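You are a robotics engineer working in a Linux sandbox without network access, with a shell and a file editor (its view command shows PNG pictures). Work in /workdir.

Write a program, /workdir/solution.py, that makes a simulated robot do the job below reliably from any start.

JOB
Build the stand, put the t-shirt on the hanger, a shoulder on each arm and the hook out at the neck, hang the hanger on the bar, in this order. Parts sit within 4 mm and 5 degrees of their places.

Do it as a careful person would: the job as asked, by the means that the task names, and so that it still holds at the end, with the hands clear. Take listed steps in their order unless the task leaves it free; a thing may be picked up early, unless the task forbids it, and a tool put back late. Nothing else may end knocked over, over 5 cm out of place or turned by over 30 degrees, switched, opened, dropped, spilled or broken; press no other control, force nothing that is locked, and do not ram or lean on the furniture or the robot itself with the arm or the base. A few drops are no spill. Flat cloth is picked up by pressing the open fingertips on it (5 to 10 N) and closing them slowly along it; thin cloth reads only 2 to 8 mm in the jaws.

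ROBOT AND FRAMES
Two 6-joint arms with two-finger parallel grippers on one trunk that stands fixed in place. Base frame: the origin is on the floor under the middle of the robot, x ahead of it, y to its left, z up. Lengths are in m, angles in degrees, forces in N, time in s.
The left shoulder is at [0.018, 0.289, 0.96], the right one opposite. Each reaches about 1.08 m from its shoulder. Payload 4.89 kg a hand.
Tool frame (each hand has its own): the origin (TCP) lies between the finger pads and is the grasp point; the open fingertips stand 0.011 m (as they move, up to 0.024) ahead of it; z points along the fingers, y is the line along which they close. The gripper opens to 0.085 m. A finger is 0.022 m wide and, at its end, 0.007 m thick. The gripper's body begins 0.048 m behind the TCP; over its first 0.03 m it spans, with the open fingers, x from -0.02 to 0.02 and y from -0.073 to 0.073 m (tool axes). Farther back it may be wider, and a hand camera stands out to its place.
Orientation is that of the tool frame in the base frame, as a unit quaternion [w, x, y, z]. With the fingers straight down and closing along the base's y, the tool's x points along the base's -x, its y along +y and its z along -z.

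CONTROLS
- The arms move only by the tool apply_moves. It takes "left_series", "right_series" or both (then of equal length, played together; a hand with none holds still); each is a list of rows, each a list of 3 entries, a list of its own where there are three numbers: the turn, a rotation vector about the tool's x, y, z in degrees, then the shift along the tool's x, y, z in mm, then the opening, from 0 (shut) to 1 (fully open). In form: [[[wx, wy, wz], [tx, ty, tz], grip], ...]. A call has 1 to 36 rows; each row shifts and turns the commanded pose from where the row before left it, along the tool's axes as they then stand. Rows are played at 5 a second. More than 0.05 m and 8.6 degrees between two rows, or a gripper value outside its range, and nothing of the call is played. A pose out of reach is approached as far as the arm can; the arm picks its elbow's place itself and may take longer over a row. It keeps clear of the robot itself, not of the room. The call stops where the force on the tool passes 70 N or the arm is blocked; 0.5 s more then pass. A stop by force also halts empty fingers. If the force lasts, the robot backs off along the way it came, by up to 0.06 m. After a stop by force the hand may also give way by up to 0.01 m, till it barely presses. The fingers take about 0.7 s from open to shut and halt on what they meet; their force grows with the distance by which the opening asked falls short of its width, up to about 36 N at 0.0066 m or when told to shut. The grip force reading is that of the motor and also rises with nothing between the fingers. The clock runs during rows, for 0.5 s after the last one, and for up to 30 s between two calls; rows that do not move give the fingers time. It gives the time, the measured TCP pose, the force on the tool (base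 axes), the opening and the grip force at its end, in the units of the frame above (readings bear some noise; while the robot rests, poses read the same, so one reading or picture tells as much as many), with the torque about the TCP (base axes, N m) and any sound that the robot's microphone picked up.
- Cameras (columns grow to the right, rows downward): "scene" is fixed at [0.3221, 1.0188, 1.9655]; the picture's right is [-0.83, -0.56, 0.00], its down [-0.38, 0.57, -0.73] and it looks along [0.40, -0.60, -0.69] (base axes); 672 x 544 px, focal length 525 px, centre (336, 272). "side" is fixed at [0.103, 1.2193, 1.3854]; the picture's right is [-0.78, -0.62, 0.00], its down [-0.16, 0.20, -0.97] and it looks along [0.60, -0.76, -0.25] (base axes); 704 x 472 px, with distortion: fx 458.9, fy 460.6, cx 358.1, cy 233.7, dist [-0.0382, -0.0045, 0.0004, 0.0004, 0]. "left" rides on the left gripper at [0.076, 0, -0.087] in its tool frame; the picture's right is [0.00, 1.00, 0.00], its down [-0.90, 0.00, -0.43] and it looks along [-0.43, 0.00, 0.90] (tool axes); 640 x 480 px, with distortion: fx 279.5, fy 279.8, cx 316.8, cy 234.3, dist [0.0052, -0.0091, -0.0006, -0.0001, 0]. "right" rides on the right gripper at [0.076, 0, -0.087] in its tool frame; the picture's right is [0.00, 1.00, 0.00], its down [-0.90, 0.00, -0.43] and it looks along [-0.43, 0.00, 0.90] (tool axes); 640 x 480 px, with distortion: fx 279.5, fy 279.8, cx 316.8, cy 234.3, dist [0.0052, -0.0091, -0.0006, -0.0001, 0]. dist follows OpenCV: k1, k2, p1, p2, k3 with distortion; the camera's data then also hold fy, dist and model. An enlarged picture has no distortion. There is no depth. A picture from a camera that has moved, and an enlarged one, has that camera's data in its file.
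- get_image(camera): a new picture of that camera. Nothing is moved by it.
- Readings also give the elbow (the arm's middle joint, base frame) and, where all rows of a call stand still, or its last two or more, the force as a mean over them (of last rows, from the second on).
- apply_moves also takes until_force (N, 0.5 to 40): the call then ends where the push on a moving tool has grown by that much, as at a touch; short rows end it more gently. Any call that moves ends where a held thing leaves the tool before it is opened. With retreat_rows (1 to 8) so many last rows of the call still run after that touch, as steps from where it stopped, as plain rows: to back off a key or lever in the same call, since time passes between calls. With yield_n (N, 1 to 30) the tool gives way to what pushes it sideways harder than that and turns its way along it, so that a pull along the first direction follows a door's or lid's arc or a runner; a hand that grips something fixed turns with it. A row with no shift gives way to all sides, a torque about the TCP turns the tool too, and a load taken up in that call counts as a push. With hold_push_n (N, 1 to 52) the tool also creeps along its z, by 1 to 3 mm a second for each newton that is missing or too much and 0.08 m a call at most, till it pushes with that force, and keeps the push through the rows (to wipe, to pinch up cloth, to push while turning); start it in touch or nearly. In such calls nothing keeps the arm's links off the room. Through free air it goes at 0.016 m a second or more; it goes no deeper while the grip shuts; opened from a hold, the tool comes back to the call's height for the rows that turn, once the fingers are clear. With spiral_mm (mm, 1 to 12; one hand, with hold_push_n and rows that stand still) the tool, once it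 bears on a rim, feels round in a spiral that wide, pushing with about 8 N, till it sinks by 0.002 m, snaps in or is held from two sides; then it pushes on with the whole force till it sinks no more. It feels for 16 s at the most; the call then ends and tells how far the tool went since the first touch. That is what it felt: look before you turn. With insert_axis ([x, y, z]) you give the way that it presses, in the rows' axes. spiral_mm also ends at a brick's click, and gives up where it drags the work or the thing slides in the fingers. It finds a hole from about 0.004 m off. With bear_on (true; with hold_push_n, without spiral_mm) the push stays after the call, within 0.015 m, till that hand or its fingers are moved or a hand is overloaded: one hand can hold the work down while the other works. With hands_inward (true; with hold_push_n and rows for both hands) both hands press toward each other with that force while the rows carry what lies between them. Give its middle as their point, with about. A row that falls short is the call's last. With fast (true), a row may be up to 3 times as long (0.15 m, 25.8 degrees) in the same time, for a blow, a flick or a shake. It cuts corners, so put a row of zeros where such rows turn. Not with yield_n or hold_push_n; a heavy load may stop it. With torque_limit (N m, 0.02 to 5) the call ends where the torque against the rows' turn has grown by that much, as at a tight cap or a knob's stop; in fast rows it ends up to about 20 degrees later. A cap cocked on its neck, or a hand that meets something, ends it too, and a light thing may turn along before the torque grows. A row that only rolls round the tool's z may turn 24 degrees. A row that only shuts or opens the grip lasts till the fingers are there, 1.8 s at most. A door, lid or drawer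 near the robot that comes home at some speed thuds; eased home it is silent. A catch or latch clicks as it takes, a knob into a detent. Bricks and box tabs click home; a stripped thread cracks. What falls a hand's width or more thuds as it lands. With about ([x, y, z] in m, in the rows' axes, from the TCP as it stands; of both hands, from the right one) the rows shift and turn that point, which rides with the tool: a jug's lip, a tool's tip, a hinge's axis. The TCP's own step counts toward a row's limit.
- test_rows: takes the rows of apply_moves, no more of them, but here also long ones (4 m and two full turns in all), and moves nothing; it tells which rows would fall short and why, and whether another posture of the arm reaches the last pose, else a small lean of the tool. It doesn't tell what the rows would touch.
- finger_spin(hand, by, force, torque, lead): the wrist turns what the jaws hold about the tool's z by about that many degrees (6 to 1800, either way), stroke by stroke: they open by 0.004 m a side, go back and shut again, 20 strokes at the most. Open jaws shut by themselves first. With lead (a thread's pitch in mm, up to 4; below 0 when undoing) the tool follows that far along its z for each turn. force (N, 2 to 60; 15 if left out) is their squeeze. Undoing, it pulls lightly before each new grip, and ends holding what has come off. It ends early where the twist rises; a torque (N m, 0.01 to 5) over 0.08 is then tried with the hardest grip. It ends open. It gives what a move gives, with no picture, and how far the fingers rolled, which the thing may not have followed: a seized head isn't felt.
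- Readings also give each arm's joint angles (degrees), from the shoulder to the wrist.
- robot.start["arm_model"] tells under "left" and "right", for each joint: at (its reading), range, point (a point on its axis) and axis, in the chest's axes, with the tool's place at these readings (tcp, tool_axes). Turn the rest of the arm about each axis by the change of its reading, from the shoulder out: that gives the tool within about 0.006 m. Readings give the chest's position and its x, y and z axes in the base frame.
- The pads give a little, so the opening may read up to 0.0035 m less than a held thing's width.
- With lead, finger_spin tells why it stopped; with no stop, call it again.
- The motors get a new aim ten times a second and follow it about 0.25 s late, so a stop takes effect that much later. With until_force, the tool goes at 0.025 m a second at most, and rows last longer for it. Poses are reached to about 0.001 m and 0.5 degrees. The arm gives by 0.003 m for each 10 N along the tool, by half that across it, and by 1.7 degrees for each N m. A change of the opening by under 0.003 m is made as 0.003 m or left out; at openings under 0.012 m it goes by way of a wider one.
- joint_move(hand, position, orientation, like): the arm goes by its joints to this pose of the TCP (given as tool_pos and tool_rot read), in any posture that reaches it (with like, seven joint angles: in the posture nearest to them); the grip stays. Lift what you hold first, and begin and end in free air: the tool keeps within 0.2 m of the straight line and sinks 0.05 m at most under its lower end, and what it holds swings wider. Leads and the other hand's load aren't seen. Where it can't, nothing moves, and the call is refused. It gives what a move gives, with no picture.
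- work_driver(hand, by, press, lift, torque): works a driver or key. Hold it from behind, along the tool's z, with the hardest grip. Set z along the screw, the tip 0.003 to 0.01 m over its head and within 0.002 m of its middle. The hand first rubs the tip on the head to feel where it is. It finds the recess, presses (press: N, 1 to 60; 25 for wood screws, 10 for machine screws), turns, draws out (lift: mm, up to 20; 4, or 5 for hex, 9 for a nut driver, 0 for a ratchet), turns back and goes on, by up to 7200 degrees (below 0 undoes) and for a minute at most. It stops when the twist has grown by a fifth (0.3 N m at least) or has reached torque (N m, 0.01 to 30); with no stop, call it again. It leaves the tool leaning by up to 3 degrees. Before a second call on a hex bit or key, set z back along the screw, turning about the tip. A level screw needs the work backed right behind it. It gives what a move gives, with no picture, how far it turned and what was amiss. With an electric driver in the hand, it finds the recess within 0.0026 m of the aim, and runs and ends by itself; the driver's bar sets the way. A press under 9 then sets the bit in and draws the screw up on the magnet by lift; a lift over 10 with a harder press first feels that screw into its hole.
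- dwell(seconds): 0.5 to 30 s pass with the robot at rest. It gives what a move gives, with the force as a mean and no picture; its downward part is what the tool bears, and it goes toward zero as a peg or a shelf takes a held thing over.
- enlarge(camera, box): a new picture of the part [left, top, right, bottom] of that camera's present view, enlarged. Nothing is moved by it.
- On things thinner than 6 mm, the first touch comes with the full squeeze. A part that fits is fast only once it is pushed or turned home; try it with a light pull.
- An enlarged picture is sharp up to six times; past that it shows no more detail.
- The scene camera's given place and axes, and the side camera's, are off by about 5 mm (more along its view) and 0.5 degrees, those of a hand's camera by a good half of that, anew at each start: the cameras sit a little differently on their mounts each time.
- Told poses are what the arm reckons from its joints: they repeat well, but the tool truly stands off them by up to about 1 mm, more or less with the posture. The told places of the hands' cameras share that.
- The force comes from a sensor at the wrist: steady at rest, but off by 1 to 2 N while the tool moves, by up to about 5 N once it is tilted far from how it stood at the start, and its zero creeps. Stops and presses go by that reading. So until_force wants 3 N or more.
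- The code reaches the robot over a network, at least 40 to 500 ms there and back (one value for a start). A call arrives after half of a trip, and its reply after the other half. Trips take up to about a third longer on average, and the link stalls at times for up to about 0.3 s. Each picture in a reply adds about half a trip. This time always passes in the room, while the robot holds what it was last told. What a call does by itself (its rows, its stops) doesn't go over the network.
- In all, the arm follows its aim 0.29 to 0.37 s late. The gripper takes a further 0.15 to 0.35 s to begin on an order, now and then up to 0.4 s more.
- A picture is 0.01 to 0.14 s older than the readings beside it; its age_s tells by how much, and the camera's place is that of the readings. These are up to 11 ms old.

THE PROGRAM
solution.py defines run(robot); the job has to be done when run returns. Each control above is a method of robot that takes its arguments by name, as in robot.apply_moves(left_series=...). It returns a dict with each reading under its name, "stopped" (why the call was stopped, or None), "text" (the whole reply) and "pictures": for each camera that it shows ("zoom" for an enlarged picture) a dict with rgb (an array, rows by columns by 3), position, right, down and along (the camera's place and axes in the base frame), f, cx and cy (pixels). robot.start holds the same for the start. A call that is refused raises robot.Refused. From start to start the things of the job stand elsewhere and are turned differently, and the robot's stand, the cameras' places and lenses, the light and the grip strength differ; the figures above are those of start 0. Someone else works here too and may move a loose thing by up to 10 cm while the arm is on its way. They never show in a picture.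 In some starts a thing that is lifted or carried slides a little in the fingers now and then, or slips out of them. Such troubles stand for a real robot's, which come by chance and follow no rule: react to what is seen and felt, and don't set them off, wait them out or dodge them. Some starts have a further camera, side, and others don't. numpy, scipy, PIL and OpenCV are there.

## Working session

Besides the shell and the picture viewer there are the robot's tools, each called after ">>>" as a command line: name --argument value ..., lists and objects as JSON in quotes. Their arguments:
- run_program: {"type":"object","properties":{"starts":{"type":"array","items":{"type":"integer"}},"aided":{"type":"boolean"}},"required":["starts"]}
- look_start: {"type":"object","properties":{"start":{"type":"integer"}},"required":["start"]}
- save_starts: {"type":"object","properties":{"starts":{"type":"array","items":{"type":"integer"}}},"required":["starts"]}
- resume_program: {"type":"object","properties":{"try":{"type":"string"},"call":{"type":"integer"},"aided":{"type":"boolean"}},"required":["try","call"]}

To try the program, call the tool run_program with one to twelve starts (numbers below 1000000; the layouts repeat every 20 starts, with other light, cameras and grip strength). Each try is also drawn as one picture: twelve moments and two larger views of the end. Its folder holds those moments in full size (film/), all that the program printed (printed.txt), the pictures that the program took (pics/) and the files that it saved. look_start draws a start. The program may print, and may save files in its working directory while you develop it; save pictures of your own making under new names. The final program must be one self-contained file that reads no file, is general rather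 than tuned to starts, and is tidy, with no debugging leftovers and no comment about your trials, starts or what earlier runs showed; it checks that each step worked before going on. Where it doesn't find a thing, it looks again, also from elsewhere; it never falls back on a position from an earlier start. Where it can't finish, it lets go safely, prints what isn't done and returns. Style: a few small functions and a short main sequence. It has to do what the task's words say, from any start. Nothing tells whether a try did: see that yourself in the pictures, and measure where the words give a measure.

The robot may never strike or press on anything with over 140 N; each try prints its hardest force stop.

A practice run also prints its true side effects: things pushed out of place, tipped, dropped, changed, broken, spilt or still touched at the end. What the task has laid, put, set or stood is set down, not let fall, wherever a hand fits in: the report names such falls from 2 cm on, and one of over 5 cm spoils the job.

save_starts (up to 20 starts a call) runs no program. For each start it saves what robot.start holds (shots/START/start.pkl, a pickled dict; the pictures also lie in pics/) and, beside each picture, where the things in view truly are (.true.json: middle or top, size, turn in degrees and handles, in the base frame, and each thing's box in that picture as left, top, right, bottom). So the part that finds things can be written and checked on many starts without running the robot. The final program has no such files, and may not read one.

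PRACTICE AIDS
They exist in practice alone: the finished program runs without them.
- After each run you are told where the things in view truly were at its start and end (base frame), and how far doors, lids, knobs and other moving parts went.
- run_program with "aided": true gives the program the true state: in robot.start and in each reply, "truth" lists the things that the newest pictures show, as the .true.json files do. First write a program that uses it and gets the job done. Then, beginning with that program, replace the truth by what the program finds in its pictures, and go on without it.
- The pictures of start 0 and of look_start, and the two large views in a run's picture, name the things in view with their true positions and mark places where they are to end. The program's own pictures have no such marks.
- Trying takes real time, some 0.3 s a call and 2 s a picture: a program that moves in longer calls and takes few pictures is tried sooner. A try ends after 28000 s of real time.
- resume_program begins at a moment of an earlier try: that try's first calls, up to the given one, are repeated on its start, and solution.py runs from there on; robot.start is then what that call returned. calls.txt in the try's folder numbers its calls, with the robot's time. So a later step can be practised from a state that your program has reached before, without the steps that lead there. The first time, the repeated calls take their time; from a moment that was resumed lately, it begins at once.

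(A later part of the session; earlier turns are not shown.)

```bash
cd /workdir; cat src/g_find.py src/h_hold.py
```

```text
# ---------------------------------------------------------------- finding things

SOCKET_TOP, RACK_HEIGHT, HANGER_HEIGHT = 0.782, 0.746, 0.7425
LONG = ('tube', 'bar')
BASE_FIGURE = [((-0.2, 0), (0.2, 0), 0.036), ((-0.2, -0.11), (-0.2, 0.11), 0.036), ((0.2, -0.11), (0.2, 0.11), 0.036)]
RING = 0.011 * spokes(Z, 8)[:, :2]
# The colour, the number of the resting pose and the strokes by which a lying part is known from above.
FIGURES = {'joiner': ('black', 1, [((0.012, 0), (0.064, 0), 0.023)]),
           'head': ('white', 1, [((0.011, 0), (0.032, 0), 0.022), ((0.04, 0), (0.068, 0), 0.007)]),
           'knob': ('pink', 0, [((0.01, 0), (0.02, 0), 0.021)]),
           'hook': ('pink', 0, [((0.013, 0), (0.058, 0), 0.006)] + [(a, b, 0.004) for a, b in zip(RING, np.roll(RING, 1, 0))])}
ROUGH = 0.0  # the score of a part whose pose is no more than a guess
PAD_EDGE = np.array([(-10.5, 42.6, -25), (-10.5, 42.6, 9.5), (10.5, 42.6, 9.5), (10.5, 50, 9.5), (10.5, 50, -28), (10.5, 42.6, -28)]) / 1000
OPEN_PADS = [rod(a, b, 0) for line in (PAD_EDGE, PAD_EDGE * [1, -1, 1]) for a, b in zip(line, line[1:])]


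def look_at(rig, hand, target, size, views):
    """Goes to the first of the views (arguments of `sighting`) that is reached and unobstructed; takes a picture."""
    room = Room(rig, hand, gap=None if rig.held[hand] else SPAN)
    blockers = np.vstack([room.arm, room.things])

    def rate(T):
        if slack(q := joints_for(hand, T)) < 0:
            return 0
        eye = placed(T, LENS)
        sight = chain(eye, target + 0.06 * unit(eye - target), 0.003)
        return min(room.ease(T), room.clearances(q)[1:3].min() / 0.05, distances(sight, blockers).min() / 0.01)

    T = choose((sighting(target, *view) for view in views), rate, f'the {hand} camera has no view of {target.round(2)}')
    travel(rig, hand, T, None if rig.held[hand] else 1)
    return zoom_on(rig, hand, target, size)


def varied(rig, *yaws):
    """Headings that differ a little each time, so that a second look is not the same as the first."""
    return np.array(yaws) + rig.random.uniform(-5, 5)


def from_above(hand, target, distance):
    return [(distance, outward(hand, target) + yaw, lean, 0, off)
            for lean, off in ((0, 5), (12, 5), (25, 10), (38, 10), (50, 15)) for yaw in (0, 30, -30, 60, -60)]


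def overview(rig, shift):
    pics = []
    park(rig, 'right')
    for hand in HANDS:
        for y in (0.12, 0.42) * (not rig.held[hand]):
            travel(rig, hand, tool(np.array([0.66, SIDE[hand] * y, 1.1]) + shift), 1)
            pics.append(rig.picture(hand))
        park(rig, hand)
    return pics


def is_eye(part, others):
    """Whether what looks like a joiner is one of the bar's dark eyes."""
    eyes = [placed(other.pose, x * X) for other in others if other.kind == 'bar' for x in (-0.2, 0.2)]
    return part.kind == 'joiner' and any(np.linalg.norm((part.middle - eye)[:2]) < 0.06 for eye in eyes)


def raise_post(rig, hand, top):
    foot = rig.sockets[hand]
    rig.fixed[hand] = chain([*foot[:2], TABLE], [*foot[:2], top], 0.016 + 0.02 * (top - SOCKET_TOP))


def note_base(rig, view):
    score, T = view.peak(*view.figure('white', BASE_FIGURE, range(20, 162, 2)))
    if score < 0.45:
        raise Failed('the base is not in sight')
    rig.fixed['base'] = carried(T, np.vstack([chain([*a, -0.012], [*b, -0.012], 0.017) for a, b, _ in BASE_FIGURE]))
    for hand in HANDS:
        socket = placed(T, [0.2 * SIDE[hand], 0, SOCKET_TOP - T[2, 3]])
        if hand not in rig.sockets or np.linalg.norm(socket - rig.sockets[hand]) > 0.015:
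            rig.sockets[hand] = socket
        raise_post(rig, hand, rig.fixed[hand][-1, 2] if hand in rig.fixed else SOCKET_TOP)


def hangers(view):
    strokes = [((a[0], -a[2] - 0.03), (b[0], -b[2] - 0.03), 0.004) for a, b, _ in SOLIDS['hanger']]
    score, T = view.peak(*view.figure('pink', strokes, range(0, 360, 3)))
    return [Part('hanger', T @ frame(-0.03 * Y, turn(X, 90)), score)] if score > 0.12 else []


def ground_of(pic):
    return TopView([pic], [*pic['position'][:2], 0.735] + 0.1 * X, (0.3, 0.36), 0.0012)


def survey(rig, attempt=0):
    """Looks over the table, from elsewhere at each attempt, and notes what lies where. Returns the pictures."""
    pics = overview(rig, ([0, 0, 0], [-0.08, -0.1, 0.03], [0.02, 0.1, -0.03])[attempt % 3])
    view = TopView(pics, [0.8, 0, 0.732], (0.45, 0.9), 0.003)
    note_base(rig, view)
    heap = view.point(9 * np.argwhere(ndimage.uniform_filter(view.share['purple'], 21)[::9, ::9] > 0.9)[:, ::-1])
    rig.fixed['shirt'] = np.column_stack([heap, np.full(len(heap), 0.04)])
    rig.sleeve = np.median(heap, 0) + [-0.08, 0.07, 0] if len(heap) else None
    small = [part for pic in pics for part in small_parts(ground_of(pic))]
    long = [part for pic in pics for part in rods(TopView([pic], [*pic['position'][:2], RACK_HEIGHT] + 0.2 * X, (0.45, 0.45), 0.003))]
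    long += [Part(part.kind, part.pose, 0.5) for part in rig.loose if part.kind in LONG]
    rig.loose = distinct(long + [part for part in small if not is_eye(part, long)], 0.03)
    rig.loose += hangers(TopView(pics, [0.9, 0, HANGER_HEIGHT], (0.4, 0.9), 0.003))
    behind = max([rig.sockets['right'][0] + 0.13] + [part.balls()[:, 0].max() for part in long])
    rig.fixed['sheet'] = np.vstack([chain([behind + x, -0.8, z], [behind + x, 0, z], 0.06, 17) for x, z in ((0.085, 0.77), (0.13, 0.86), (0.18, 0.95))])
    return pics


def hemmed_in(rig, view, kind):
    """Seeks a part that lies on or against something else; returns it with its neighbours."""
    colour, rest, strokes = FIGURES[kind]
    known = Room(rig, 'left', without=['shirt'] + [part for part in rig.loose if part.kind == kind]).things
    view.share['unknown'] = view.without(colour, NOTHING if kind == 'joiner' else known + [0, 0, 0, 0.002])
    score, T = view.peak(*view.figure('unknown', strokes, range(0, 360, 6)))
    if score < 0.7 or view.strip('table', T, 0.16, 0.1).mean() < 0.35:
        return []
    own = carried(T, np.vstack([chain([*a, 0], [*b, 0], width / 2 + 0.003, 20) for a, b, width in strokes]))
    view.share.update({name: view.without(name, own) for name in KINDS})
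    return [Part(kind, shifted(T, (TABLE - T[2, 3]) * Z) @ RESTS[kind][rest], ROUGH)] + small_parts(view)


def parts_round(rig, pic, spot, reach):
    found = []
    for part in small_parts(TopView([pic], [*spot[:2], 0.735], (reach, reach), reach / 200)):
        if part.kind == 'joiner' and part.pose[2, 2] > 0.9:
            score, pose = edge_fit(pic, part.pose, [rod(0.0759, 0.076, r) for r in (0.0125, 0.00845)], [0.012 * X, 0.012 * Y])
            part = Part('joiner', pose, score)
        if part.score > 0.66 and not is_eye(part, rig.loose):
            found.append(part)
    return found


def inspect(rig, hand, part):
    """Looks at a loose part from close by and notes what lies there now; returns the parts of its kind."""
    spot = part.middle
    if part.kind in LONG:
        yaw = wrap(yaw_of(part.pose[:3, 2 if part.kind == 'tube' else 0]), 180)
        views = [(0.36, yaw, lean, roll, 12) for lean in (0, 10, 20, 30) for roll in (90, -90)]
        found = rods(TopView([look_at(rig, hand, spot, 0.9, views)], [*spot[:2], RACK_HEIGHT], (0.33, 0.33), 0.002))
    else:
        across = sorted((wrap(yaw_of(part.pose[:3, 0]) + side - outward(hand, spot)) for side in (90, -90)), key=abs)
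        views = [(0.22, outward(hand, spot) + yaw, 35, yaw, 5) for yaw in across if part.kind == 'hook']
        pic = look_at(rig, hand, spot, 0.24, views + from_above(hand, spot, 0.22))
        found = parts_round(rig, pic, spot, 0.1)
        if all(p.kind != part.kind for p in found) and part.score == ROUGH:
            found = hemmed_in(rig, TopView([pic], [*spot[:2], 0.735], (0.1, 0.1), 0.0005), part.kind)
        elif all(p.kind != part.kind for p in found):
            found = parts_round(rig, rig.picture(hand), spot, 0.18)
    rig.loose = found + [p for p in rig.loose if p is not part and
                         all(np.linalg.norm(p.middle - q.middle) > (0.09 if p.kind in LONG and q.kind in LONG else 0.04) for q in found)]
    return [p for p in found if p.kind == part.kind]


def calibrate(rig, hand):
    """Finds how the hand's camera sits on its mount, from where it sees the open fingertips."""
    rig.jaws(hand, 1, 1)
    T = rig.pose(hand)
    _, seen = edge_fit(zoom_on(rig, hand, T[:3, 3], 0.16), T, OPEN_PADS, 0.011 * T[:3, :3].T, trust=0)
    rig.mounts[hand] += (T - seen)[:3, 3] @ T[:3, :3]


def crossing(pics, points):
    """The point nearest to the lines of sight from each picture's camera through its point."""
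    across = [np.eye(3) - np.outer(d, d) for d in (unit(p - pic['position']) for pic, p in zip(pics, points))]
    return np.linalg.solve(sum(across), sum(a @ p for a, p in zip(across, points)))


def locate(pics, T, solids, play, name):
    """Fits a round thing, within +-play of T, in one or two pictures; returns the pose on which they agree."""
    sights = [unit(T[:3, 3] - pic['position']) for pic in pics]
    first = edge_fit(pics[0], T, solids, np.diag(play), [5 * sights[0]], 0.12)[1]
    if len(pics) == 1:
        score, found = edge_fit(pics[0], first, solids, [*0.002 * spokes(sights[0], 4)[:2], 0.006 * sights[0]], [2 * sights[0]])
    else:
        ray = first[:3, 3] - pics[0]['position']
        ray /= np.linalg.norm(ray / play)
        T = frame(first[:3, 3] + ray * (ray / play @ ((T - first)[:3, 3] / play)), T[:3, :3])
        second = edge_fit(pics[1], T, solids, [1.2 * ray, 0.003 * unit(np.cross(*sights))], [5 * sights[1]], 0.12)[1]
        T = frame(crossing(pics, [first[:3, 3], second[:3, 3]]), T[:3, :3])
        scores, fine = zip(*(edge_fit(pic, T, solids, 0.004 * spokes(sight, 4)[:2], [5 * sight]) for pic, sight in zip(pics, sights)))
        sideways = np.array([unit(np.cross(sight, T[:3, 2])) for sight in sights])
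        lean = np.linalg.solve(sideways.T @ sideways + 0.6 * np.eye(3), sum(s * (s @ P[:3, 2]) for s, P in zip(sideways, fine)))
        score = min(scores)
        found = frame(crossing(pics, [P[:3, 3] for P in fine]), Rotation.from_rotvec(np.cross(T[:3, 2], lean)).as_matrix() @ T[:3, :3])
    if score < 0.42:
        raise Failed(f'the {name} is not seen where it should be')
    return found


# ---------------------------------------------------------------- picking, passing and setting down

WIDTH = {'tube': 0.016, 'joiner': 0.025, 'hook': 0.027, 'head': 0.025, 'bar': 0.016, 'knob': 0.025, 'hanger': 0.005}
ROUND = ('tube', 'joiner', 'head', 'knob')
MEETING_PLACE = np.array([0.66, 0, 1.12])


def grip(point, yaw, lean, roll=0, short=0.004):
    """A tool pose in a part's frame, with the pads' middle a little short of a point."""
    G = tool(point, yaw, lean, roll)
    return shifted(G, -short * G[:3, 2])


def side_grips(kind, hand):
    """Grips from the side, as they are needed high on a post."""
    if kind == 'tube':
        return [grip(s * Z, 0, lean, roll) for lean, roll in ((60, 0), (75, 0), (90, 0), (75, 180), (90, 180))
                for s in (0.125, 0.145, 0.11, 0.165, 0.185, 0.205, 0.225)]
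    if kind == 'hook':
        return [grip([0.033, 0, 0.004], -SIDE[hand] * yaw, 90, -90 * SIDE[hand]) for yaw in (90, 100, 80)]
    if kind == 'bar':
        return [grip([0.16, 0, 0.008], yaw, 90, 90) for yaw in (-100, -110, -120)]
    return [grip({'joiner': 0.055, 'head': 0.015, 'knob': 0.016}[kind] * Z, 0, lean) for lean in (90, 105, 75)]


def top_grips(kind):
    if kind == 'hook':
        return [frame(0.007 * Z, turn(X, over)) @ grip([x, 0, 0.001], yaw, lean)
                for over in (0, 180) for x in (0, 0.032) for yaw, lean in ((0, 20), (180, -20), (0, 0), (180, 0), (0, 35))]
    if kind == 'bar':
        return [grip([x, 0, 0.008], yaw, lean) for x in (0, 0.04, -0.04) for lean in (0, 20) for yaw in (0, 180)]
    return [grip({'joiner': 0.057, 'head': 0.045, 'knob': 0.02}[kind] * Z, 0, lean)
            for lean in {'tube': (), 'joiner': (40, 50), 'head': (15, 30), 'knob': (45,)}[kind]]


def likenesses(part, hand):
    """The poses in which a part looks the same."""
    poses = [part.pose]
    if part.kind in ('tube', 'joiner'):
        poses.append(part.pose @ frame(SOLIDS[part.kind][0][1], turn(Y, 180) @ turn(Z, 180)))
    if part.kind == 'bar':
        poses.append(part.pose @ frame(0 * Z, turn(Z, 180)))
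    if part.kind in ROUND and abs(part.pose[2, 2]) > 0.9:
        foot = min(poses, key=lambda T: T[2, 3])[:3, 3]
        poses = [frame(foot, turn(Z, outward(hand, foot) + yaw)) for yaw in (0, 15, -15, 30, -30, 50, -50, 70, -70, 90, -90)]
    return poses


def above_table(T):
    """A tool pose drawn back along the fingers till their tips clear the table."""
    lack = TABLE + 0.0005 - (T[2, 3] + 0.024 * T[2, 2] - 0.011 * abs(T[2, 0]) - 0.022 * abs(T[2, 1]))
    return shifted(T, max(lack, 0) * T[:3, 2] / T[2, 2])


def opening_for(kind):
    return (WIDTH[kind] + (0.014 if kind in LONG else 0.022)) / SPAN


def holds(rig, hand):
    """Whether the part is still in the hand; forgets it if not."""
    if rig.held[hand] and rig.gap(hand) < 0.003:
        rig.held[hand] = None
    return bool(rig.held[hand])


def held_pose(rig, hand):
    return rig.pose(hand) @ rig.held[hand].pose


def let_go(rig, hand, away=None):
    rig.jaws(hand, min(1, (rig.gap(hand) + 0.02) / SPAN), 2)
    rig.held[hand] = None
    if away is not None:
        rig.go(hand, shifted(rig.pose(hand), away), step=0.025)


def back_off(rig, hand, distance=0.07):
    let_go(rig, hand, -distance * rig.pose(hand)[:3, 2])


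def close_on(rig, hand, kind, T):
    """Shuts the jaws on a part that stands at T."""
    if not 0.003 < rig.jaws(hand, 0, 1) < WIDTH[kind] + 0.004:
        back_off(rig, hand)
        raise Failed(f'the {hand} hand missed the {kind}')
    if kind in ROUND:
        T = T @ frame(0 * Z, turn(Z, yaw_of(rig.pose(hand)[:3, 2] @ T[:3, :3])))
    rig.held[hand] = Part(kind, np.linalg.inv(rig.pose(hand)) @ T)


def pickups(rig, part, hand):
    """(ease, part pose, grip) of the ways in which a hand can take a part where it lies; at a pinch, with a finger on something low."""
    low = ['base'] + [other for other in rig.loose if other.middle[2] < TABLE + 0.02]
    room, tight = (Room(rig, hand, gap=opening_for(part.kind) * SPAN, beside=NOTHING, without=[part, 'shirt'] + more) for more in ([], low))
    for G, P in product(side_grips(part.kind, hand) + top_grips(part.kind), likenesses(part, hand)):
        T = P @ G
        if T[2, 2] < -0.6 and abs(T[2, 1]) < 0.1:
            way = above_table(T), shifted(above_table(T), 0.08 * Z)
            if (ease := room.ease(*way)) > 0 or tight.ease(*way) > 0:
                yield max(ease, 1e-4 / (2 - ease)), P, np.linalg.inv(P) @ way[0]


def pick(rig, hand, part, P, G):
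    """Picks up a part; tells whether the fingers came all the way down to it."""
    T = P @ G
    above = shifted(T, 0.08 * (Z - T[2, 1] * T[:3, 1]))
    travel(rig, hand, above, opening_for(part.kind))
    rig.go(hand, T, step=0.005, options=dict(until_force=6))
    short = rig.pose(hand)[2, 3] - T[2, 3]
    if short > 0.03:
        rig.go(hand, above)
        raise Failed(f'something is in the way to the {part.kind}')
    if short > 0.004:
        rig.go(hand, shifted(rig.pose(hand), 0.004 * Z))
    close_on(rig, hand, part.kind, P)
    rig.loose.remove(part)
    if rig.go(hand, shifted(T, 0.09 * Z), step=0.02) or not holds(rig, hand):
        raise Failed(f'the {part.kind} slipped')
    return short <= 0.004


def meetings(rig, giver, kind, G, wanted):
    """(ease, giver's pose, taker's pose) of the ways to pass a part held by grip G to one of the wanted grips."""
    taker = OTHER[giver]
    for G2, b, a in product(wanted, (35, 20, 50, 0), (35, 50, 20, 65) if kind in ROUND else (None,)):
        if kind == 'tube' and abs(G2[2, 3] - G[2, 3]) < 0.05:
            continue
        spin = -SIDE[taker] * b - yaw_of(G2[:3, 2])
        place = MEETING_PLACE - G2[2, 3] * Z
        over = turn(G2[:3, 2], 180 if G[2, 2] > 0.6 else 0)
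        giving = frame(place, turn(Z, spin if a is None else -SIDE[giver] * a) @ over) @ G
        taking = frame(place, turn(Z, spin) @ over) @ G2
        if slack(q := joints_for(giver, giving)) > 8:
            room = Room(rig, taker, gap=0.04, beside=arm_balls(giver, q, WIDTH[kind], NOTHING))
            if (ease := room.ease(taking, shifted(taking, -0.07 * taking[:3, 2]))) > 0:
                yield ease, giving, taking


def take_over(rig, taker, T):
    """The taker grips, at the pose T, the part that the other hand holds."""
    part = rig.held[OTHER[taker]]
    travel(rig, taker, shifted(T, -0.07 * T[:3, 2]), 0.45)
    if not holds(rig, OTHER[taker]) or rig.go(taker, T, step=0.005, options=dict(until_force=8)):
        rig.go(taker, shifted(T, -0.07 * T[:3, 2]))
        raise Failed(f'the {part.kind} is not where the {taker} hand reached for it')
    close_on(rig, taker, part.kind, rig.pose(OTHER[taker]) @ part.pose)


def hand_over(rig, giver, giving, taking):
    park(rig, OTHER[giver])
    travel(rig, giver, giving)
    take_over(rig, OTHER[giver], taking)
    back_off(rig, giver, 0.08)
    park(rig, giver)


def set_down(rig, hand):
    """Puts the held part on a free spot of the table that both hands reach."""
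    kind, G = rig.held[hand].kind, np.linalg.inv(rig.held[hand].pose)
    park(rig, OTHER[hand])
    room = Room(rig, hand, gap=WIDTH[kind] + 0.022, load=NOTHING)
    ahead = (rig.sockets['left'][0] + rig.sockets['right'][0]) / 2

    def rate(P):
        balls = Part(kind, P).balls()
        free = min(distances(balls, room.things).min() / 0.06, (balls[:, 0].min() - ahead + 0.3) / 0.02)
        return min(free, room.ease(above_table(P @ G), shifted(P @ G, 0.08 * Z))) if free > 0 else 0

    spots = product(RESTS[kind], (0, 0.06, -0.06, 0.12, -0.12, 0.2, -0.2), (0.22, 0.17, 0.26), (0, 30, -30, 60, -60, 90, -90, 135, -135, 180))
    poses = (frame([ahead - back, y, TABLE], turn(Z, outward(hand, [ahead - back, y, 0]) + yaw)) @ rest for rest, y, back, yaw in spots)
    P = choose((shifted(P, (P[:3, 3] - middle_of(kind, P)) * [1, 1, 0]) for P in poses if (P @ G)[2, 2] < -0.5), rate, f'no room to set the {kind} down')
    travel(rig, hand, shifted(P @ G, 0.08 * Z))
    rig.go(hand, shifted(P @ G, 0.02 * Z), step=0.02)
    rig.go(hand, shifted(P @ G, -0.01 * Z), step=0.002, options=dict(until_force=4))
    let_go(rig, hand, 0.09 * Z)
    rig.loose.append(Part(kind, P))
```

```bash
cd /workdir; cat src/i_stand.py; cat exp/drop1.py
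```

```text
# ---------------------------------------------------------------- building the stand

class Joint:
    """Where a part goes on a post: the heights of the mouth that it enters and of its seat, and the mouth's shape."""

    def __init__(self, kind, mouth, seat, shape):
        self.kind, self.mouth, self.seat, self.shape = kind, mouth, seat, shape


TUBE_END = [rod(-0.04, 0, 0.008)]
JOINTS = [Joint('tube', SOCKET_TOP, 0.732, [rod(0, 0.0001, 0.00845), rod(-0.03, 0, 0.0143)]),
          Joint('joiner', 1.067, 1.032, TUBE_END),
          Joint('tube', 1.108, 1.073, [rod(0, 0.0001, 0.00845), rod(-0.04, 0, 0.0125)]),
          Joint('hook', 1.408, 1.108, TUBE_END),
          Joint('head', 1.408, 1.372, TUBE_END)]
BAR_JOINT = Joint('bar', 1.444, 1.415, [rod(-0.029, 0, 0.004), rod(-0.05, -0.029, 0.0125)])
KNOB_JOINT = Joint('knob', 1.444, 1.431, [rod(-0.013, 0, 0.004), rod(-0.029, -0.013, 0.0135), rod(-0.013, -0.029, 0.0135)])
HOVER, BAR_HEIGHT = 0.035, 1.424
GIVE = 0.0005  # how far a level hand gives for each N
BAR_GIVE = 0.008  # how far the bar's far eye gives in the grip for each N m
SPRING_BACK = 0.015  # how far the posts bend at the top before their joints give
PECKS = [0 * X] + [0.002 * heading(a) for a in (0, 180, 60, 240, 120, 300)]


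def on_post(rig, hand, height):
    return np.r_[rig.sockets[hand][:2], height]


def seatings(rig, hand, joint, G):
    """(ease, pose at the mouth) of the ways in which a hand can seat a part that it holds by grip G."""
    room = Room(rig, hand, gap=0.045, load=NOTHING, beside=NOTHING, without=[hand, 'bar'])
    mouth = on_post(rig, hand, joint.mouth)
    if joint.kind in ROUND:
        yaws = [outward(hand, mouth) - SIDE[hand] * yaw for yaw in (0, -12, 12, -25, 25, -40, 40)]
    else:
        yaws = [yaw_of(rig.sockets[hand] - rig.sockets[OTHER[hand]])]
    for yaw in yaws:
        P = frame(mouth - (0.2 * heading(yaw) if joint is BAR_JOINT else 0), turn(Z, yaw))
        if (ease := room.ease(shifted(P @ G, 0.025 * Z), shifted(P @ G, (joint.seat - joint.mouth) * Z))) > 0:
            yield ease, P


def easiest(ways):
    """The first of (ease, ...) tuples with room to spare, else the easiest; (0,) if there is none."""
    return choose(iter_chain(ways, [(0.0,)]), lambda way: way[0] + 1e-9, '')


def passing(rig, giver, joint, G):
    taker = OTHER[giver]
    wanted = (G2 for G2 in side_grips(joint.kind, taker) if easiest(seatings(rig, taker, joint, G2))[0] > 0.3)
    return easiest(meetings(rig, giver, joint.kind, G, wanted))


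def plans(rig, joint, server):
    """(ease, hand, part, part pose, grip) of the ways to get a part into the server's hand."""
    for hand in (server, OTHER[server]):
        onward = {}
        for part in sorted((p for p in rig.loose if p.kind == joint.kind), key=lambda p: -p.middle[1] * (1 if p.kind == 'tube' else SIDE[hand])):
            for ease, P, G in pickups(rig, part, hand):
                key = G.round(3).tobytes()
                if key not in onward:
                    onward[key] = (easiest(seatings(rig, hand, joint, G)) if hand == server else passing(rig, hand, joint, G))[0]
                yield min(ease, onward[key] + 0.01 * ease), hand, part, P, G


def fetch(rig, joint, server):
    """Picks up a part for the joint, after a fresh look at it; returns the hand that has it. One that lies badly is moved first."""
    seen, last = [], []
    for attempt in range(11):
        ease, *plan = easiest(plans(rig, joint, server))
        unseen = [part for part in rig.loose if part.kind == joint.kind and part not in seen]
        if not ease and not unseen:
            pics = survey(rig, attempt)
            if attempt > 1 and joint.kind in FIGURES:
                rig.loose += distinct([part for pic in pics for part in hemmed_in(rig, ground_of(pic), joint.kind)[:1]], 0.06)
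            continue
        hand, part = plan[:2] if ease else (HANDS[int(unseen[0].middle[1] < 0)], unseen[0])
        park(rig, OTHER[hand])
        if not ease or part not in last or np.linalg.norm(part.middle - looked) > 0.025:
            looked, last = part.middle, inspect(rig, hand, part)
            seen += last
        elif pick(rig, *plan) and part.score != ROUGH:
            return hand
        else:
            set_down(rig, hand)
    raise Failed(f'no {joint.kind} is to be had')


def bring(rig, joint, server):
    """Gets a part into the server's hand, held so that it can be seated; returns its pose at the mouth."""
    for _ in range(5):
        hand = next((h for h in HANDS if holds(rig, h)), None) or fetch(rig, joint, server)
        G = np.linalg.inv(rig.held[hand].pose)
        ease, *poses = easiest(seatings(rig, hand, joint, G))
        if hand == server and ease:
            return poses[0]
        ease, *poses = passing(rig, hand, joint, G) if hand != server else (0,)
        if ease:
            hand_over(rig, hand, *poses)
        else:
            set_down(rig, hand)
    raise Failed(f'the {server} hand gets no good hold of the {joint.kind}')


def views_of(rig, hand, point, count):
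    """Pictures of a point from different sides: by this hand's camera if it shows the point, and by the other hand's."""
    other, own = OTHER[hand], camera_at(rig, hand, rig.pose(hand))
    pics = [zoom_on(rig, hand, point, 0.15)] if in_view(own, point - 0.025 * Z) and in_view(own, point + 0.025 * Z) else []

    def likeness(way):
        return max([0.62] + [tool(point, *way)[:3, 2] @ unit(point - pic['position']) for pic in pics])

    while len(pics) < count:
        ways = sorted(product(varied(rig, 60, 70, 50, 40, 30, 20, 10) * SIDE[hand], (65, 80, 102, 52)), key=likeness)
        views = [(distance, *way, SIDE[other] * roll, off)
                 for way in ways if likeness(way) < 0.9 for distance, roll, off in product((0.3, 0.4), (0, 45, 90), (25, 12))]
        pics.append(look_at(rig, other, point, 0.17, views))
    return pics


def compare(rig, hand, post, joint, end, views=2):
    """The poses of a post's mouth and of the held part's end above it. Both come from the same pictures, whose errors cancel."""
    mouth, lean = on_post(rig, post, joint.mouth), 0.015 + 0.045 * (joint.mouth - SOCKET_TOP)
    pics = views_of(rig, hand, (mouth + end[:3, 3]) / 2, views)
    return (locate(pics, frame(mouth), joint.shape, [lean, lean, 0.004], f'top of the {post} post')[:3, 3],
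            locate(pics, end, ENDS[joint.kind], [0.03 if joint is BAR_JOINT else 0.014, 0.014, 0.012], joint.kind))


def forward(T):
    return heading(yaw_of(T[:3, 2]))


@contextmanager
def hovering(rig, hand, P):
    """Brings the held part from the front to just above the pose P, and draws the hand back afterwards."""
    T = shifted(P, HOVER * Z) @ np.linalg.inv(rig.held[hand].pose)
    park(rig, OTHER[hand])
    travel(rig, hand, shifted(T, -0.07 * forward(T)))
    try:
        if not holds(rig, hand) or rig.go(hand, T, step=0.02):
            raise Failed('the part slipped')
        yield
    finally:
        rig.go(hand, shifted(rig.pose(hand), -0.07 * forward(T)), step=0.025)


def feel_in(place, depth=0.01, force=4):
    """Pecks round a mouth till the part goes in. `place` moves it by an offset from there and returns its height."""
    for spot in PECKS:
        place(spot + 0.004 * Z, step=0.01)
        if place(spot - depth * Z, step=0.0012, options=dict(until_force=force)) < -0.62 * depth:
            return spot
        place(spot + 0.004 * Z, step=0.01)
    place(HOVER * Z, step=0.01)
    raise Failed('the part does not go in')


def placer(rig, hand, P):
    G = np.linalg.inv(rig.held[hand].pose)

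    def place(offset, **how):
        rig.go(hand, shifted(P, offset) @ G, **how)
        return (rig.pose(hand) @ np.linalg.inv(G))[2, 3] - P[2, 3]

    return place


def slide_home(rig, hand, place, way):
    """Lowers a part along `way` till it bears on its seat, and opens the jaws."""
    for force in (6, 14):
        place(way + 0.006 * Z, step=0.004, options=dict(until_force=force))
        above = place(way - 0.012 * Z, step=0.0012, options=dict(until_force=force)) - way[2]
        if above < 0.005 or not holds(rig, hand):
            break
    if holds(rig, hand) and not -0.01 < above < 0.02:
        place(HOVER * Z, step=0.01)
        raise Failed(f'the {rig.held[hand].kind} finds no seat')
    let_go(rig, hand)


def press_from_above(rig, hand, top):
    """Presses on a knob with the side of the shut fingers, harder each time; tells whether it snapped home."""
    T = tool(top + 0.011 * Z, yaw_of(rig.pose(hand)[:3, 2]), 90)
    rig.go(hand, shifted(T, 0.015 * Z - 0.07 * T[:3, 2]), rest=2, grips={hand: 0})
    rig.go(hand, shifted(T, 0.015 * Z))
    for force in (40, 55):
        down = shifted(T, -(0.005 + force * GIVE) * Z)
        rig.go(hand, [down] * 4 + [shifted(T, 0.015 * Z)], step=0.003)
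        if done := 'snap' in rig.now['text']:
            break
    rig.go(hand, [shifted(T, 0.02 * Z), shifted(T, 0.02 * Z - 0.07 * T[:3, 2])], step=0.02)
    return done


def enter(rig, hand, joint, P):
    """Lines the hovering part up with its mouth and starts it there; returns its pose at the mouth."""
    for _ in range(3):
        mouth, end = compare(rig, hand, hand, joint, held_pose(rig, hand))
        rig.held[hand] = Part(joint.kind, np.linalg.inv(rig.pose(hand)) @ end)
        P = frame(mouth, P[:3, :3])
        placer(rig, hand, P)(HOVER * Z, step=0.02)
        if np.linalg.norm((mouth - end[:3, 3])[:2]) < 0.007:
            park(rig, OTHER[hand])
            return shifted(P, feel_in(placer(rig, hand, P), 0.006 if joint is KNOB_JOINT else 0.01, 9 if joint.mouth == SOCKET_TOP else 4))
    raise Failed(f'the {joint.kind} does not line up')


def mount(rig, hand, joint):
    """Puts one part on a post."""
    P = bring(rig, joint, hand)
    with hovering(rig, hand, P):
        P = enter(rig, hand, joint, P)
        if joint.mouth == SOCKET_TOP:
            rig.sockets[hand] = np.r_[P[:2, 3], SOCKET_TOP]
        way = on_post(rig, hand, P[2, 3] + joint.seat - joint.mouth) - P[:3, 3]
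        slide_home(rig, hand, placer(rig, hand, P), way)
        if joint.kind == 'hook':
            rig.fixed[hand, 'hook'] = Part('hook', shifted(P, way)).balls()
    raise_post(rig, hand, max(rig.fixed[hand][-1, 2], joint.seat + max(b[2] for _, b, _ in SOLIDS[joint.kind])))


def mount_knob(rig, hand):
    P = bring(rig, KNOB_JOINT, hand)
    with hovering(rig, hand, P):
        upright = (P - enter(rig, hand, KNOB_JOINT, P))[:3, 3] * [1, 1, 0]
        if np.linalg.norm(upright) > 0.004:
            rig.go(hand, shifted(rig.pose(hand), upright), step=0.003, options=dict(until_force=5))
        rig.go(hand, shifted(rig.pose(hand), -0.04 * Z), step=0.0012, options=dict(until_force=30))
        done = 'snap' in rig.now['text']
        let_go(rig, hand, 0.015 * Z)
    if not done and not press_from_above(rig, hand, P[:3, 3] + 0.018 * Z):
        print(f'the {hand} knob did not click')
    raise_post(rig, hand, KNOB_JOINT.seat + 0.031)


def bar_between(left, right, up=Z):
    """The pose of the bar whose eyes are in line with two points, with the left eye's foot on the first."""
    along = unit(left - right)
    across = unit(np.cross(up, along))
    return frame(left - 0.2 * along, np.column_stack([along, across, np.cross(along, across)]))


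def measure_bar(rig):
    """Finds where along it the left hand holds the bar, and how its eyes are rolled."""
    travel(rig, 'left', frame(MEETING_PLACE + 0.15 * Z, turn(Z, 90)) @ np.linalg.inv(rig.held['left'].pose))
    eye = rig.held['left'].pose @ frame([0.2, 0, 0.008])
    eye = rig.pose('left') @ shifted(eye, -eye[1, 3] * Y)
    pic = zoom_on(rig, 'left', eye[:3, 3], 0.11)
    for play in (0.018, 0.002):
        _, eye = edge_fit(pic, eye, [rod(z, -z, 0.0135) for z in (0.008, -0.008)], [play * eye[:3, 0], 0.006 * eye[:3, 1]], [16 * eye[:3, 0]])
    rig.held['left'] = Part('bar', np.linalg.inv(rig.pose('left')) @ eye @ frame([-0.2, 0, -0.008]))


def far_eye_placer(rig, near, far):
    """As `placer`, for the bar's right eye over the pin `far`, while its left eye rides on the other pin at `near`."""
    G, free = np.linalg.inv(rig.held['left'].pose), rig.torque('left')

    def place(offset, **how):
        left, right = near + min(offset[2] + 0.01, 0) * Z, far + offset
        rig.go('left', bar_between(right + 0.4 * unit(left - right), right) @ G, swing=0.3, **how)
        borne = (free - rig.torque('left')) @ unit(np.cross(left - right, Z))
        return placed(rig.pose('left') @ np.linalg.inv(G), -0.2 * X)[2] - far[2] + max(borne, 0) * BAR_GIVE

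    return place


def mount_bar(rig):
    """Puts the bar's left eye on its pin, then the right one, and lowers the bar."""
    P = bring(rig, BAR_JOINT, 'left')
    measure_bar(rig)
    with hovering(rig, 'left', P @ frame(0.004 * Z, turn(Y, 1.2))):
        bar = held_pose(rig, 'left')
        near, left = compare(rig, 'left', 'left', BAR_JOINT, bar @ frame(0.2 * X), 1)
        far, right = compare(rig, 'left', 'right', BAR_JOINT, bar @ frame(-0.2 * X))
        bar = bar_between(left[:3, 3], right[:3, 3], bar[:3, 2] + right[:3, 2])
        far += placed(bar, -0.2 * X) - right[:3, 3]
        rig.held['left'] = Part('bar', np.linalg.inv(rig.pose('left')) @ bar)
        place = placer(rig, 'left', bar_between(near, far + 0.016 * Z))
        place(HOVER * Z, step=0.02, swing=1.5)
        near = near + feel_in(place) - 0.01 * Z
        try:
            lower = far_eye_placer(rig, near, far)
            slide_home(rig, 'left', lower, feel_in(lower, 0.007) + (BAR_JOINT.seat - BAR_JOINT.mouth) * Z)
        except Failed:
            place(HOVER * Z, step=0.01, swing=1.5)
            raise
    rig.fixed['bar'] = chain(*(on_post(rig, h, BAR_HEIGHT) for h in HANDS), 0.02)


def steer(rig, hand, room, grips, poses):
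    """Takes a mounted part at the first pose, by one of the grips, and leads it slowly through the others."""
    G = choose(grips, lambda G: room.ease(*(P @ G for P in poses)), f'the part is out of the {hand} hand\'s reach')
    travel(rig, hand, poses[0] @ G @ frame(-0.07 * Z), 0.5)
    rig.go(hand, poses[0] @ G, step=0.02)
    rig.jaws(hand, 0, 1)
    rig.go(hand, [P @ G for P in poses[1:]], step=0.0025, swing=2, rest=8)


def aim_hook(rig, hand):
    """Looks at a side hook from above and turns it on its post till it points outward. Tells whether it had to."""
    P = frame(on_post(rig, hand, JOINTS[3].seat + 0.001), turn(Z, yaw_of(rig.sockets[hand] - rig.sockets[OTHER[hand]])))
    views = [(distance, yaw * SIDE[hand], lean, 0, 20)
             for lean, distance, yaw in product((35, 45, 55), (0.26, 0.34), varied(rig, -15, -30, 0, 15, -45))]
    pic = look_at(rig, hand, placed(P, 0.025 * X), 0.15, views)
    score, seen = edge_fit(pic, P @ frame(0 * X, turn(Y, 6)), SOLIDS['hook'] + ENDS['hook'][:1], [0.016 * X, 0.014 * Y], [40 * Z])
    off = wrap(yaw_of(seen[:3, 0]) - yaw_of(P[:3, 0]))
    if score < 0.4:
        raise Failed(f'the {hand} hook is not seen where it should be')
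    if turned := abs(off) > 2.2:
        room, grips = Room(rig, hand, gap=0.04, without=[hand, (hand, 'hook')]), [shifted(G, -0.002 * Z) for G in side_grips('hook', hand)]
        steer(rig, hand, room, grips, [frame(seen[:3, 3], P[:3, :3] @ turn(Z, yaw)) for yaw in (off, 0)])
        back_off(rig, hand)
    return turned


def rail(rig):
    """The pose that the bar's middle has on upright posts, with y along the bar."""
    left, right = (on_post(rig, hand, BAR_HEIGHT) for hand in HANDS)
    return frame((left + right) / 2, turn(Z, yaw_of(left - right) - 90))


def measure_rail(rig):
    """The bar's pose, and how far it stands ahead of the sockets, if that is enough to matter."""
    B = rail(rig)
    views = [(distance, yaw, lean, 0, 25) for distance, lean, yaw in product((0.2, 0.26, 0.35), (140, 130, 120), varied(rig, -35, -45, -25, -55))]
    pic = look_at(rig, 'left', placed(B, 0.09 * Y), 0.28, views)
    score, B = edge_fit(pic, B, [rod(y * Y, (y + 0.035) * Y, 0.008) for y in np.linspace(-0.04, 0.135, 6)], [0.05 * B[:3, 0]], [6 * Z])
    if score < 0.2:
        raise Failed('the bar is not seen where it should be')
    lean = (np.linalg.inv(rail(rig)) @ B)[0, 3]
    return B, lean if abs(lean) > 0.0035 else 0


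def hold_upright(rig, B, lean):
    """The posts have play in their joints: takes the bar in the left hand and draws it over the sockets. Returns its pose there."""
    poses = [B @ frame(-x * X) for x in (0, lean + np.sign(lean) * SPRING_BACK, lean)]
    grips = [grip([0, 0.11, 0.0005], yaw, 90, 90) for yaw in (-20, -30, -10)]
    steer(rig, 'left', Room(rig, 'left', gap=0.045, without=['left', 'bar']), grips, poses)
    return poses[-1]


def straighten(rig):
    """Sets leaning posts upright. Tells whether it had to."""
    B, lean = measure_rail(rig)
    if lean:
        hold_upright(rig, B, lean)
        back_off(rig, 'left')
    return bool(lean)


def true_up(rig):
    """Goes over the hooks and the posts till all of them are found right."""
    for _ in range(9):
        doubt = False
        for step, *args in ((aim_hook, 'right'), (aim_hook, 'left'), (straighten,)):
            try:
                doubt |= step(rig, *args)
            except Failed as trouble:
                print(trouble)
                doubt = True
        if not doubt:
            break
    for hand in HANDS:
        park(rig, hand)
    if doubt:
        raise Failed('the posts or the hooks are not true')


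def persist(rig, step, *args):
    """Tries a step up to six times. After a failure it looks over the table anew; a part in hand is taken anew only after three."""
    def once(rig, attempt):
        in_hand = [hand for hand in HANDS if holds(rig, hand)]
        if attempt and (not in_hand or attempt == 2):
            survey(rig, attempt)
        if in_hand and attempt == 3:
            set_down(rig, in_hand[0])
        step(rig, *args)

    retry(rig, once, 6)


def build_stand(rig):
    for hand in HANDS:
        calibrate(rig, hand)
    retry(rig, survey, 3)
    for joint, hand in product(JOINTS, HANDS):
        persist(rig, mount, hand, joint)
    persist(rig, mount_bar)
    for hand in HANDS:
        persist(rig, mount_knob, hand)
    with suppress(Failed):
        true_up(rig)
T0=time.time(); CAP=32*60
class Late(Exception): pass
class Lost(Exception): pass
D=dict(arm=None,want=False,rng=None,check=None,seen={})
_note2=note
def note(rig,m):
    if m.startswith(('  mouth','  pecks','cal','== ','  hook yaw','travel')) or 'forced' in m or m.startswith('   stop None') or m.startswith(('pick','  not at')) and not D.get('talk'): FITS.clear(); return
    FITS.clear(); _note2(rig,m)
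_Rig2=Rig
class Rig(_Rig2):
    def play(s,paths,grips=None,**o):
        h=D['arm']
        if h in paths and len(paths[h])>4:
            D['arm']=None; k=int(D['rng'].integers(4,min(len(paths[h]),14)+1)); kind=s.held[h].kind
            _Rig2.play(s,{h:paths[h][:k]},{h:[0]*(k-4)+[0.55]*4}); p=s.pose(h)[:3,3]; s.jaws(h,0,1)
            note(s,f'DROP {kind} at [{mm(p)}]'); D['check']=kind; D['talk']=1; return 'forced'
        return _Rig2.play(s,paths,grips,**o)
    def picture(s,*a):
        p=_Rig2.picture(s,*a); D['seen'].update({(t['name'],tuple(np.round(t['centre'],2))):t for t in s.now.get('truth',[])}); return p
_pk2=pick
def pick(rig,hand,part,P,G):
    if time.time()-T0>CAP: raise Late
    r=_pk2(rig,hand,part,P,G)
    if not r: note(rig,'  short')
    if D['want'] and r: D['want']=False; D['arm']=hand
    return r
_sv2=survey
def survey(rig,attempt=0):
    if time.time()-T0>CAP: raise Late
    D['seen']={}; r=_sv2(rig,attempt); now=[t for t in D['seen'].values() if t['centre'][2]<0.85 and t['name'] not in('t-shirt',)]
    D['n']=D.get('n',0)+1
    if D['check']:
        moved=[t for t in now if not any(u['name']==t['name'] and np.linalg.norm(np.subtract(u['centre'],t['centre']))<0.008 for u in D['old'])]
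        moved=[t for t in moved if t['name'] in NAMES.values() or 'rack' in t['name'] or 'base' in t['name']]
        note(rig,'  landed '+' '.join(f"{t['name'].split()[-1]}[{mm(t['centre'])}]y{t.get('yaw',0):.0f}t{t.get('tilt')}" for t in moved))
        kind,D['check']=D['check'],None; D['old']+=now
        if not any(t['name']==NAMES[kind] and t['centre'][2]>0.7 for t in moved) and kind not in LONG: raise Lost
    else: D['old']=D.get('old',[])+now
    if D['n']>9: raise Lost
    return r
_sd2=set_down
def set_down(rig,hand): note(rig,'  set down'); _sd2(rig,hand)
def trial(rig,step,*args):
    D.update(want=D['rng'].random()<0.4,n=0,talk=0)
    try:
        persist(rig,step,*args)
        if D['talk']: note(rig,'OK')
        return True
    except (Lost,Failed) as e:
        note(rig,f'LOST {e} surveys {D["n"]}')
        if D['n']>1: keep(rig,f"lost{rig.now['clock']:.0f}",rig.picture('scene'))
        with suppress(Failed): empty_hands(rig)
        return False
def run(robot):
    np.set_printoptions(precision=2); rig=Rig(robot); D['rng']=np.random.default_rng(int(robot.start['pictures']['scene']['rgb'].sum()))
    try:
        for hand in HANDS: calibrate(rig,hand)
        retry(rig,survey,3); alive=set(HANDS)
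        for joint,hand in product(JOINTS,HANDS):
            if hand in alive and not trial(rig,mount,hand,joint) and joint.kind!='hook': alive.remove(hand)
        if len(alive)==2 and trial(rig,mount_bar):
            for hand in HANDS: trial(rig,mount_knob,hand)
        D.update(want=False,n=0,talk=1); park(rig,'right'); retry(rig,fetch_hanger,4)
        travel(rig,'left',holding(rig,'left',frame([bench(rig)[0,3]+0.03,0.12,0.82],turn(Z,D['rng'].uniform(70,120))@turn(X,90)))); let_go(rig,'left',0.05*Z); note(rig,'DROP hanger'); D['check']='hanger'
        for look in range(3):
            if all(p.kind!='hanger' for p in rig.loose): survey(rig,2-look)
        retry(rig,fetch_hanger,4); put_hanger_back(rig); note(rig,'OK'); park(rig,'left')
    except (Late,Lost,Failed) as e: note(rig,f'END {e!r}')
```

```bash
cd /workdir; for s in 244 245 246 247 248 249 250 251; do echo "=== $s"; grep -E 'DROP|landed|OK|LOST|!!' runs/035_start$s/log.txt | cut -c11-150; done
```

```text
=== 244
t=122.6] DROP tube at [922,-240,1082] 
t=140.4]   landed tube[1083,-209,728]y-61t90 
t=194.0] OK 
t=257.2] DROP joiner at [833,-173,1144] 
t=276.1]   landed joiner[859,-183,740]y-170t77 
t=353.6] !! the joiner finds no seat; trying again 
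t=380.2] !! the top of the right post is not seen where it should be; trying again 
t=417.6] !! the top of the right post is not seen where it should be; trying again 
t=433.6] !! the top of the right post is not seen where it should be; trying again 
t=448.2] LOST the top of the right post is not seen where it should be surveys 3 
t=683.7] DROP head at [659,25,1075] 
t=704.2]   landed joiner[721,-51,732]y-142t90 head[668,25,756]y-72t0 
t=771.8] OK 
t=800.9] DROP hanger 
t=818.7]   landed hanger[617,133,722]y-67t90 
t=841.0] !! the left hand cannot reach [1.04 0.52 0.83]; trying again 
t=841.0] !! the hanger is not in sight; trying again 
t=841.0] !! the hanger is not in sight; trying again 
=== 245
t=233.5] DROP joiner at [854,-233,1136] 
t=253.3]   landed joiner[817,-185,739]y156t101 
t=319.0] !! the joiner finds no seat; trying again 
t=351.6] !! the top of the right post is not seen where it should be; trying again 
t=383.7] !! the right hand did not get there: stopped in row 4 (right hand): the held thing left the tool; the commanded pose is now the mea
t=440.1] !! the top of the right post is not seen where it should be; trying again 
t=460.6] LOST the top of the right post is not seen where it should be surveys 3 
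t=540.3] DROP tube at [696,-36,1035] 
t=558.9]   landed tube[757,15,728]y146t90 joiner[688,-1,758]y100t180 head[746,-37,732]y-36t90 knob[696,-195,732]y-106t85 
t=602.1] !! the tube is not seen where it should be; trying again 
t=638.6] !! the tube is not seen where it should be; trying again 
t=712.6] OK 
t=737.0] DROP hook at [639,63,926] 
t=757.4]   landed hook[657,128,730]y11t82 
=== 246
t=186.8] !! the joiner slipped; trying again 
t=230.2] DROP joiner at [879,116,1135] 
t=248.4]   landed joiner[802,39,732]y101t90 
t=306.3] OK 
t=465.5] DROP tube at [914,-318,1182] 
t=486.2]   landed tube[1029,-331,741]y96t85 
t=577.1] OK 
t=598.6] DROP hook at [724,18,979] 
t=619.0]   landed hook[861,22,729]y-54t90 
t=685.6] !! the right hand did not get there: stopped in row 26 (right hand): the held thing left the tool; the commanded pose is now the me
t=791.8] OK 
t=819.2] DROP hook at [943,-45,1113] 
t=839.1]   landed hook[974,-44,736]y48t83 
t=1059.2] !! no hook is to be had; trying again 
t=1118.8] LOST  surveys 10 
t=1240.1] DROP head at [661,1,1013] 
t=1256.4]   landed head[722,52,732]y-25t90 
t=1311.0] OK 
t=1333.2] DROP bar at [717,-389,922] 
t=1353.2]   landed bar[716,-449,749]y-3t21 
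t=1374.7] !! the right hand missed the bar; trying again 
t=1418.4] !! the right hand missed the bar; trying again 
t=1461.3] !! the right hand missed the bar; trying again 
t=1504.6] !! the right hand missed the bar; trying again 
t=1549.1] LOST the right hand missed the bar surveys 5 
t=1592.8] DROP hanger 
t=1612.0]   landed hanger[673,119,722]y-65t90 
t=1619.7] !! the hanger is out of reach; trying again 
t=1623.5] !! the hanger is out of reach; trying again 
t=1627.4] !! the hanger is out of reach; trying again 
=== 247
t=49.8] DROP tube at [858,-201,1005] 
t=67.9]   landed tube[809,-87,736]y-75t93 
t=139.2] OK 
t=227.8] !! the part does not go in; trying again 
t=271.9] !! the tube finds no seat; trying again 
t=324.5] !! the tube finds no seat; trying again 
t=370.5] !! no tube is to be had; trying again 
t=428.5] !! no tube is to be had; trying again 
t=466.7] LOST something is in the way to the tube surveys 3 
t=606.5] DROP hook at [703,60,967] 
t=625.3]   landed tube[775,-224,728]y-36t90 hook[793,83,728]y-7t173 
t=713.9] OK 
t=813.9] DROP hanger 
t=833.0]   landed hanger[309,110,26]y-91t76 hanger[310,110,25]y-91t76 
=== 248
t=322.2] DROP tube at [888,-363,1102] 
t=338.8]   landed tube[925,-411,746]y-99t96 
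t=396.1] OK 
t=491.2] DROP hook at [784,159,934] 
t=505.1]   landed hook[817,209,728]y169t173 
t=648.6] !! no hook is to be had; trying again 
t=741.4] LOST  surveys 10 
=== 249
t=119.4] DROP tube at [938,-458,1119] 
t=139.8]   landed tube[957,-464,744]y-102t84 
t=204.2] OK 
t=657.9] DROP head at [678,35,1040] 
t=670.5]   landed head[670,69,756]y-56t0 
t=737.4] OK 
t=759.4] DROP bar at [705,-428,1016] 
t=778.4]   landed bar[769,-496,753]y18t56 
t=836.1] !! the bar is not seen where it should be; trying again 
t=863.1] !! the bar is not seen where it should be; trying again 
t=1051.9] !! no bar is to be had; trying again 
t=1146.2] LOST  surveys 10 
t=1191.8] DROP hanger 
t=1212.1]   landed hanger[213,153,39]y-68t67 
=== 250
t=55.7] DROP tube at [822,-220,962] 
t=77.8]   landed tube[849,-285,728]y-86t90 
t=160.3] OK 
t=443.8] DROP tube at [871,-346,1096] 
t=463.8]   landed tube[933,-416,743]y-105t85 
t=608.1] OK 
t=949.5] DROP bar at [708,-430,1005] 
t=971.0]   landed bar[741,-455,753]y34t79 
t=1050.1] !! the bar is not seen where it should be; trying again 
t=1077.7] !! the bar is not seen where it should be; trying again 
t=1188.9] OK 
t=1339.3] !! the right knob did not click 
t=1379.6] DROP hanger 
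t=1401.5]   landed knob[944,-129,733]y-173t102 hanger[646,122,722]y-69t90 
t=1425.1] !! the left hand cannot reach [1.02 0.41 0.83]; trying again 
t=1425.1] !! the hanger is not in sight; trying again 
t=1425.1] !! the hanger is not in sight; trying again 
=== 251
t=208.6] DROP joiner at [816,-234,1063] 
t=228.2]   landed joiner[822,-275,732]y75t90 
t=271.5] !! the right hand missed the joiner; trying again 
t=314.7] !! the right hand missed the joiner; trying again 
t=414.2] OK 
t=980.0] !! the part does not go in; trying again 
t=1024.8] !! the part does not go in; trying again 
t=1090.7] !! the part does not go in; trying again 
t=1250.5] DROP hanger 
t=1269.9]   landed hanger[613,120,722]y-101t90 
t=1315.5] !! the left hand has no firm hold of the hanger; trying again 
t=1345.1] OK 
```

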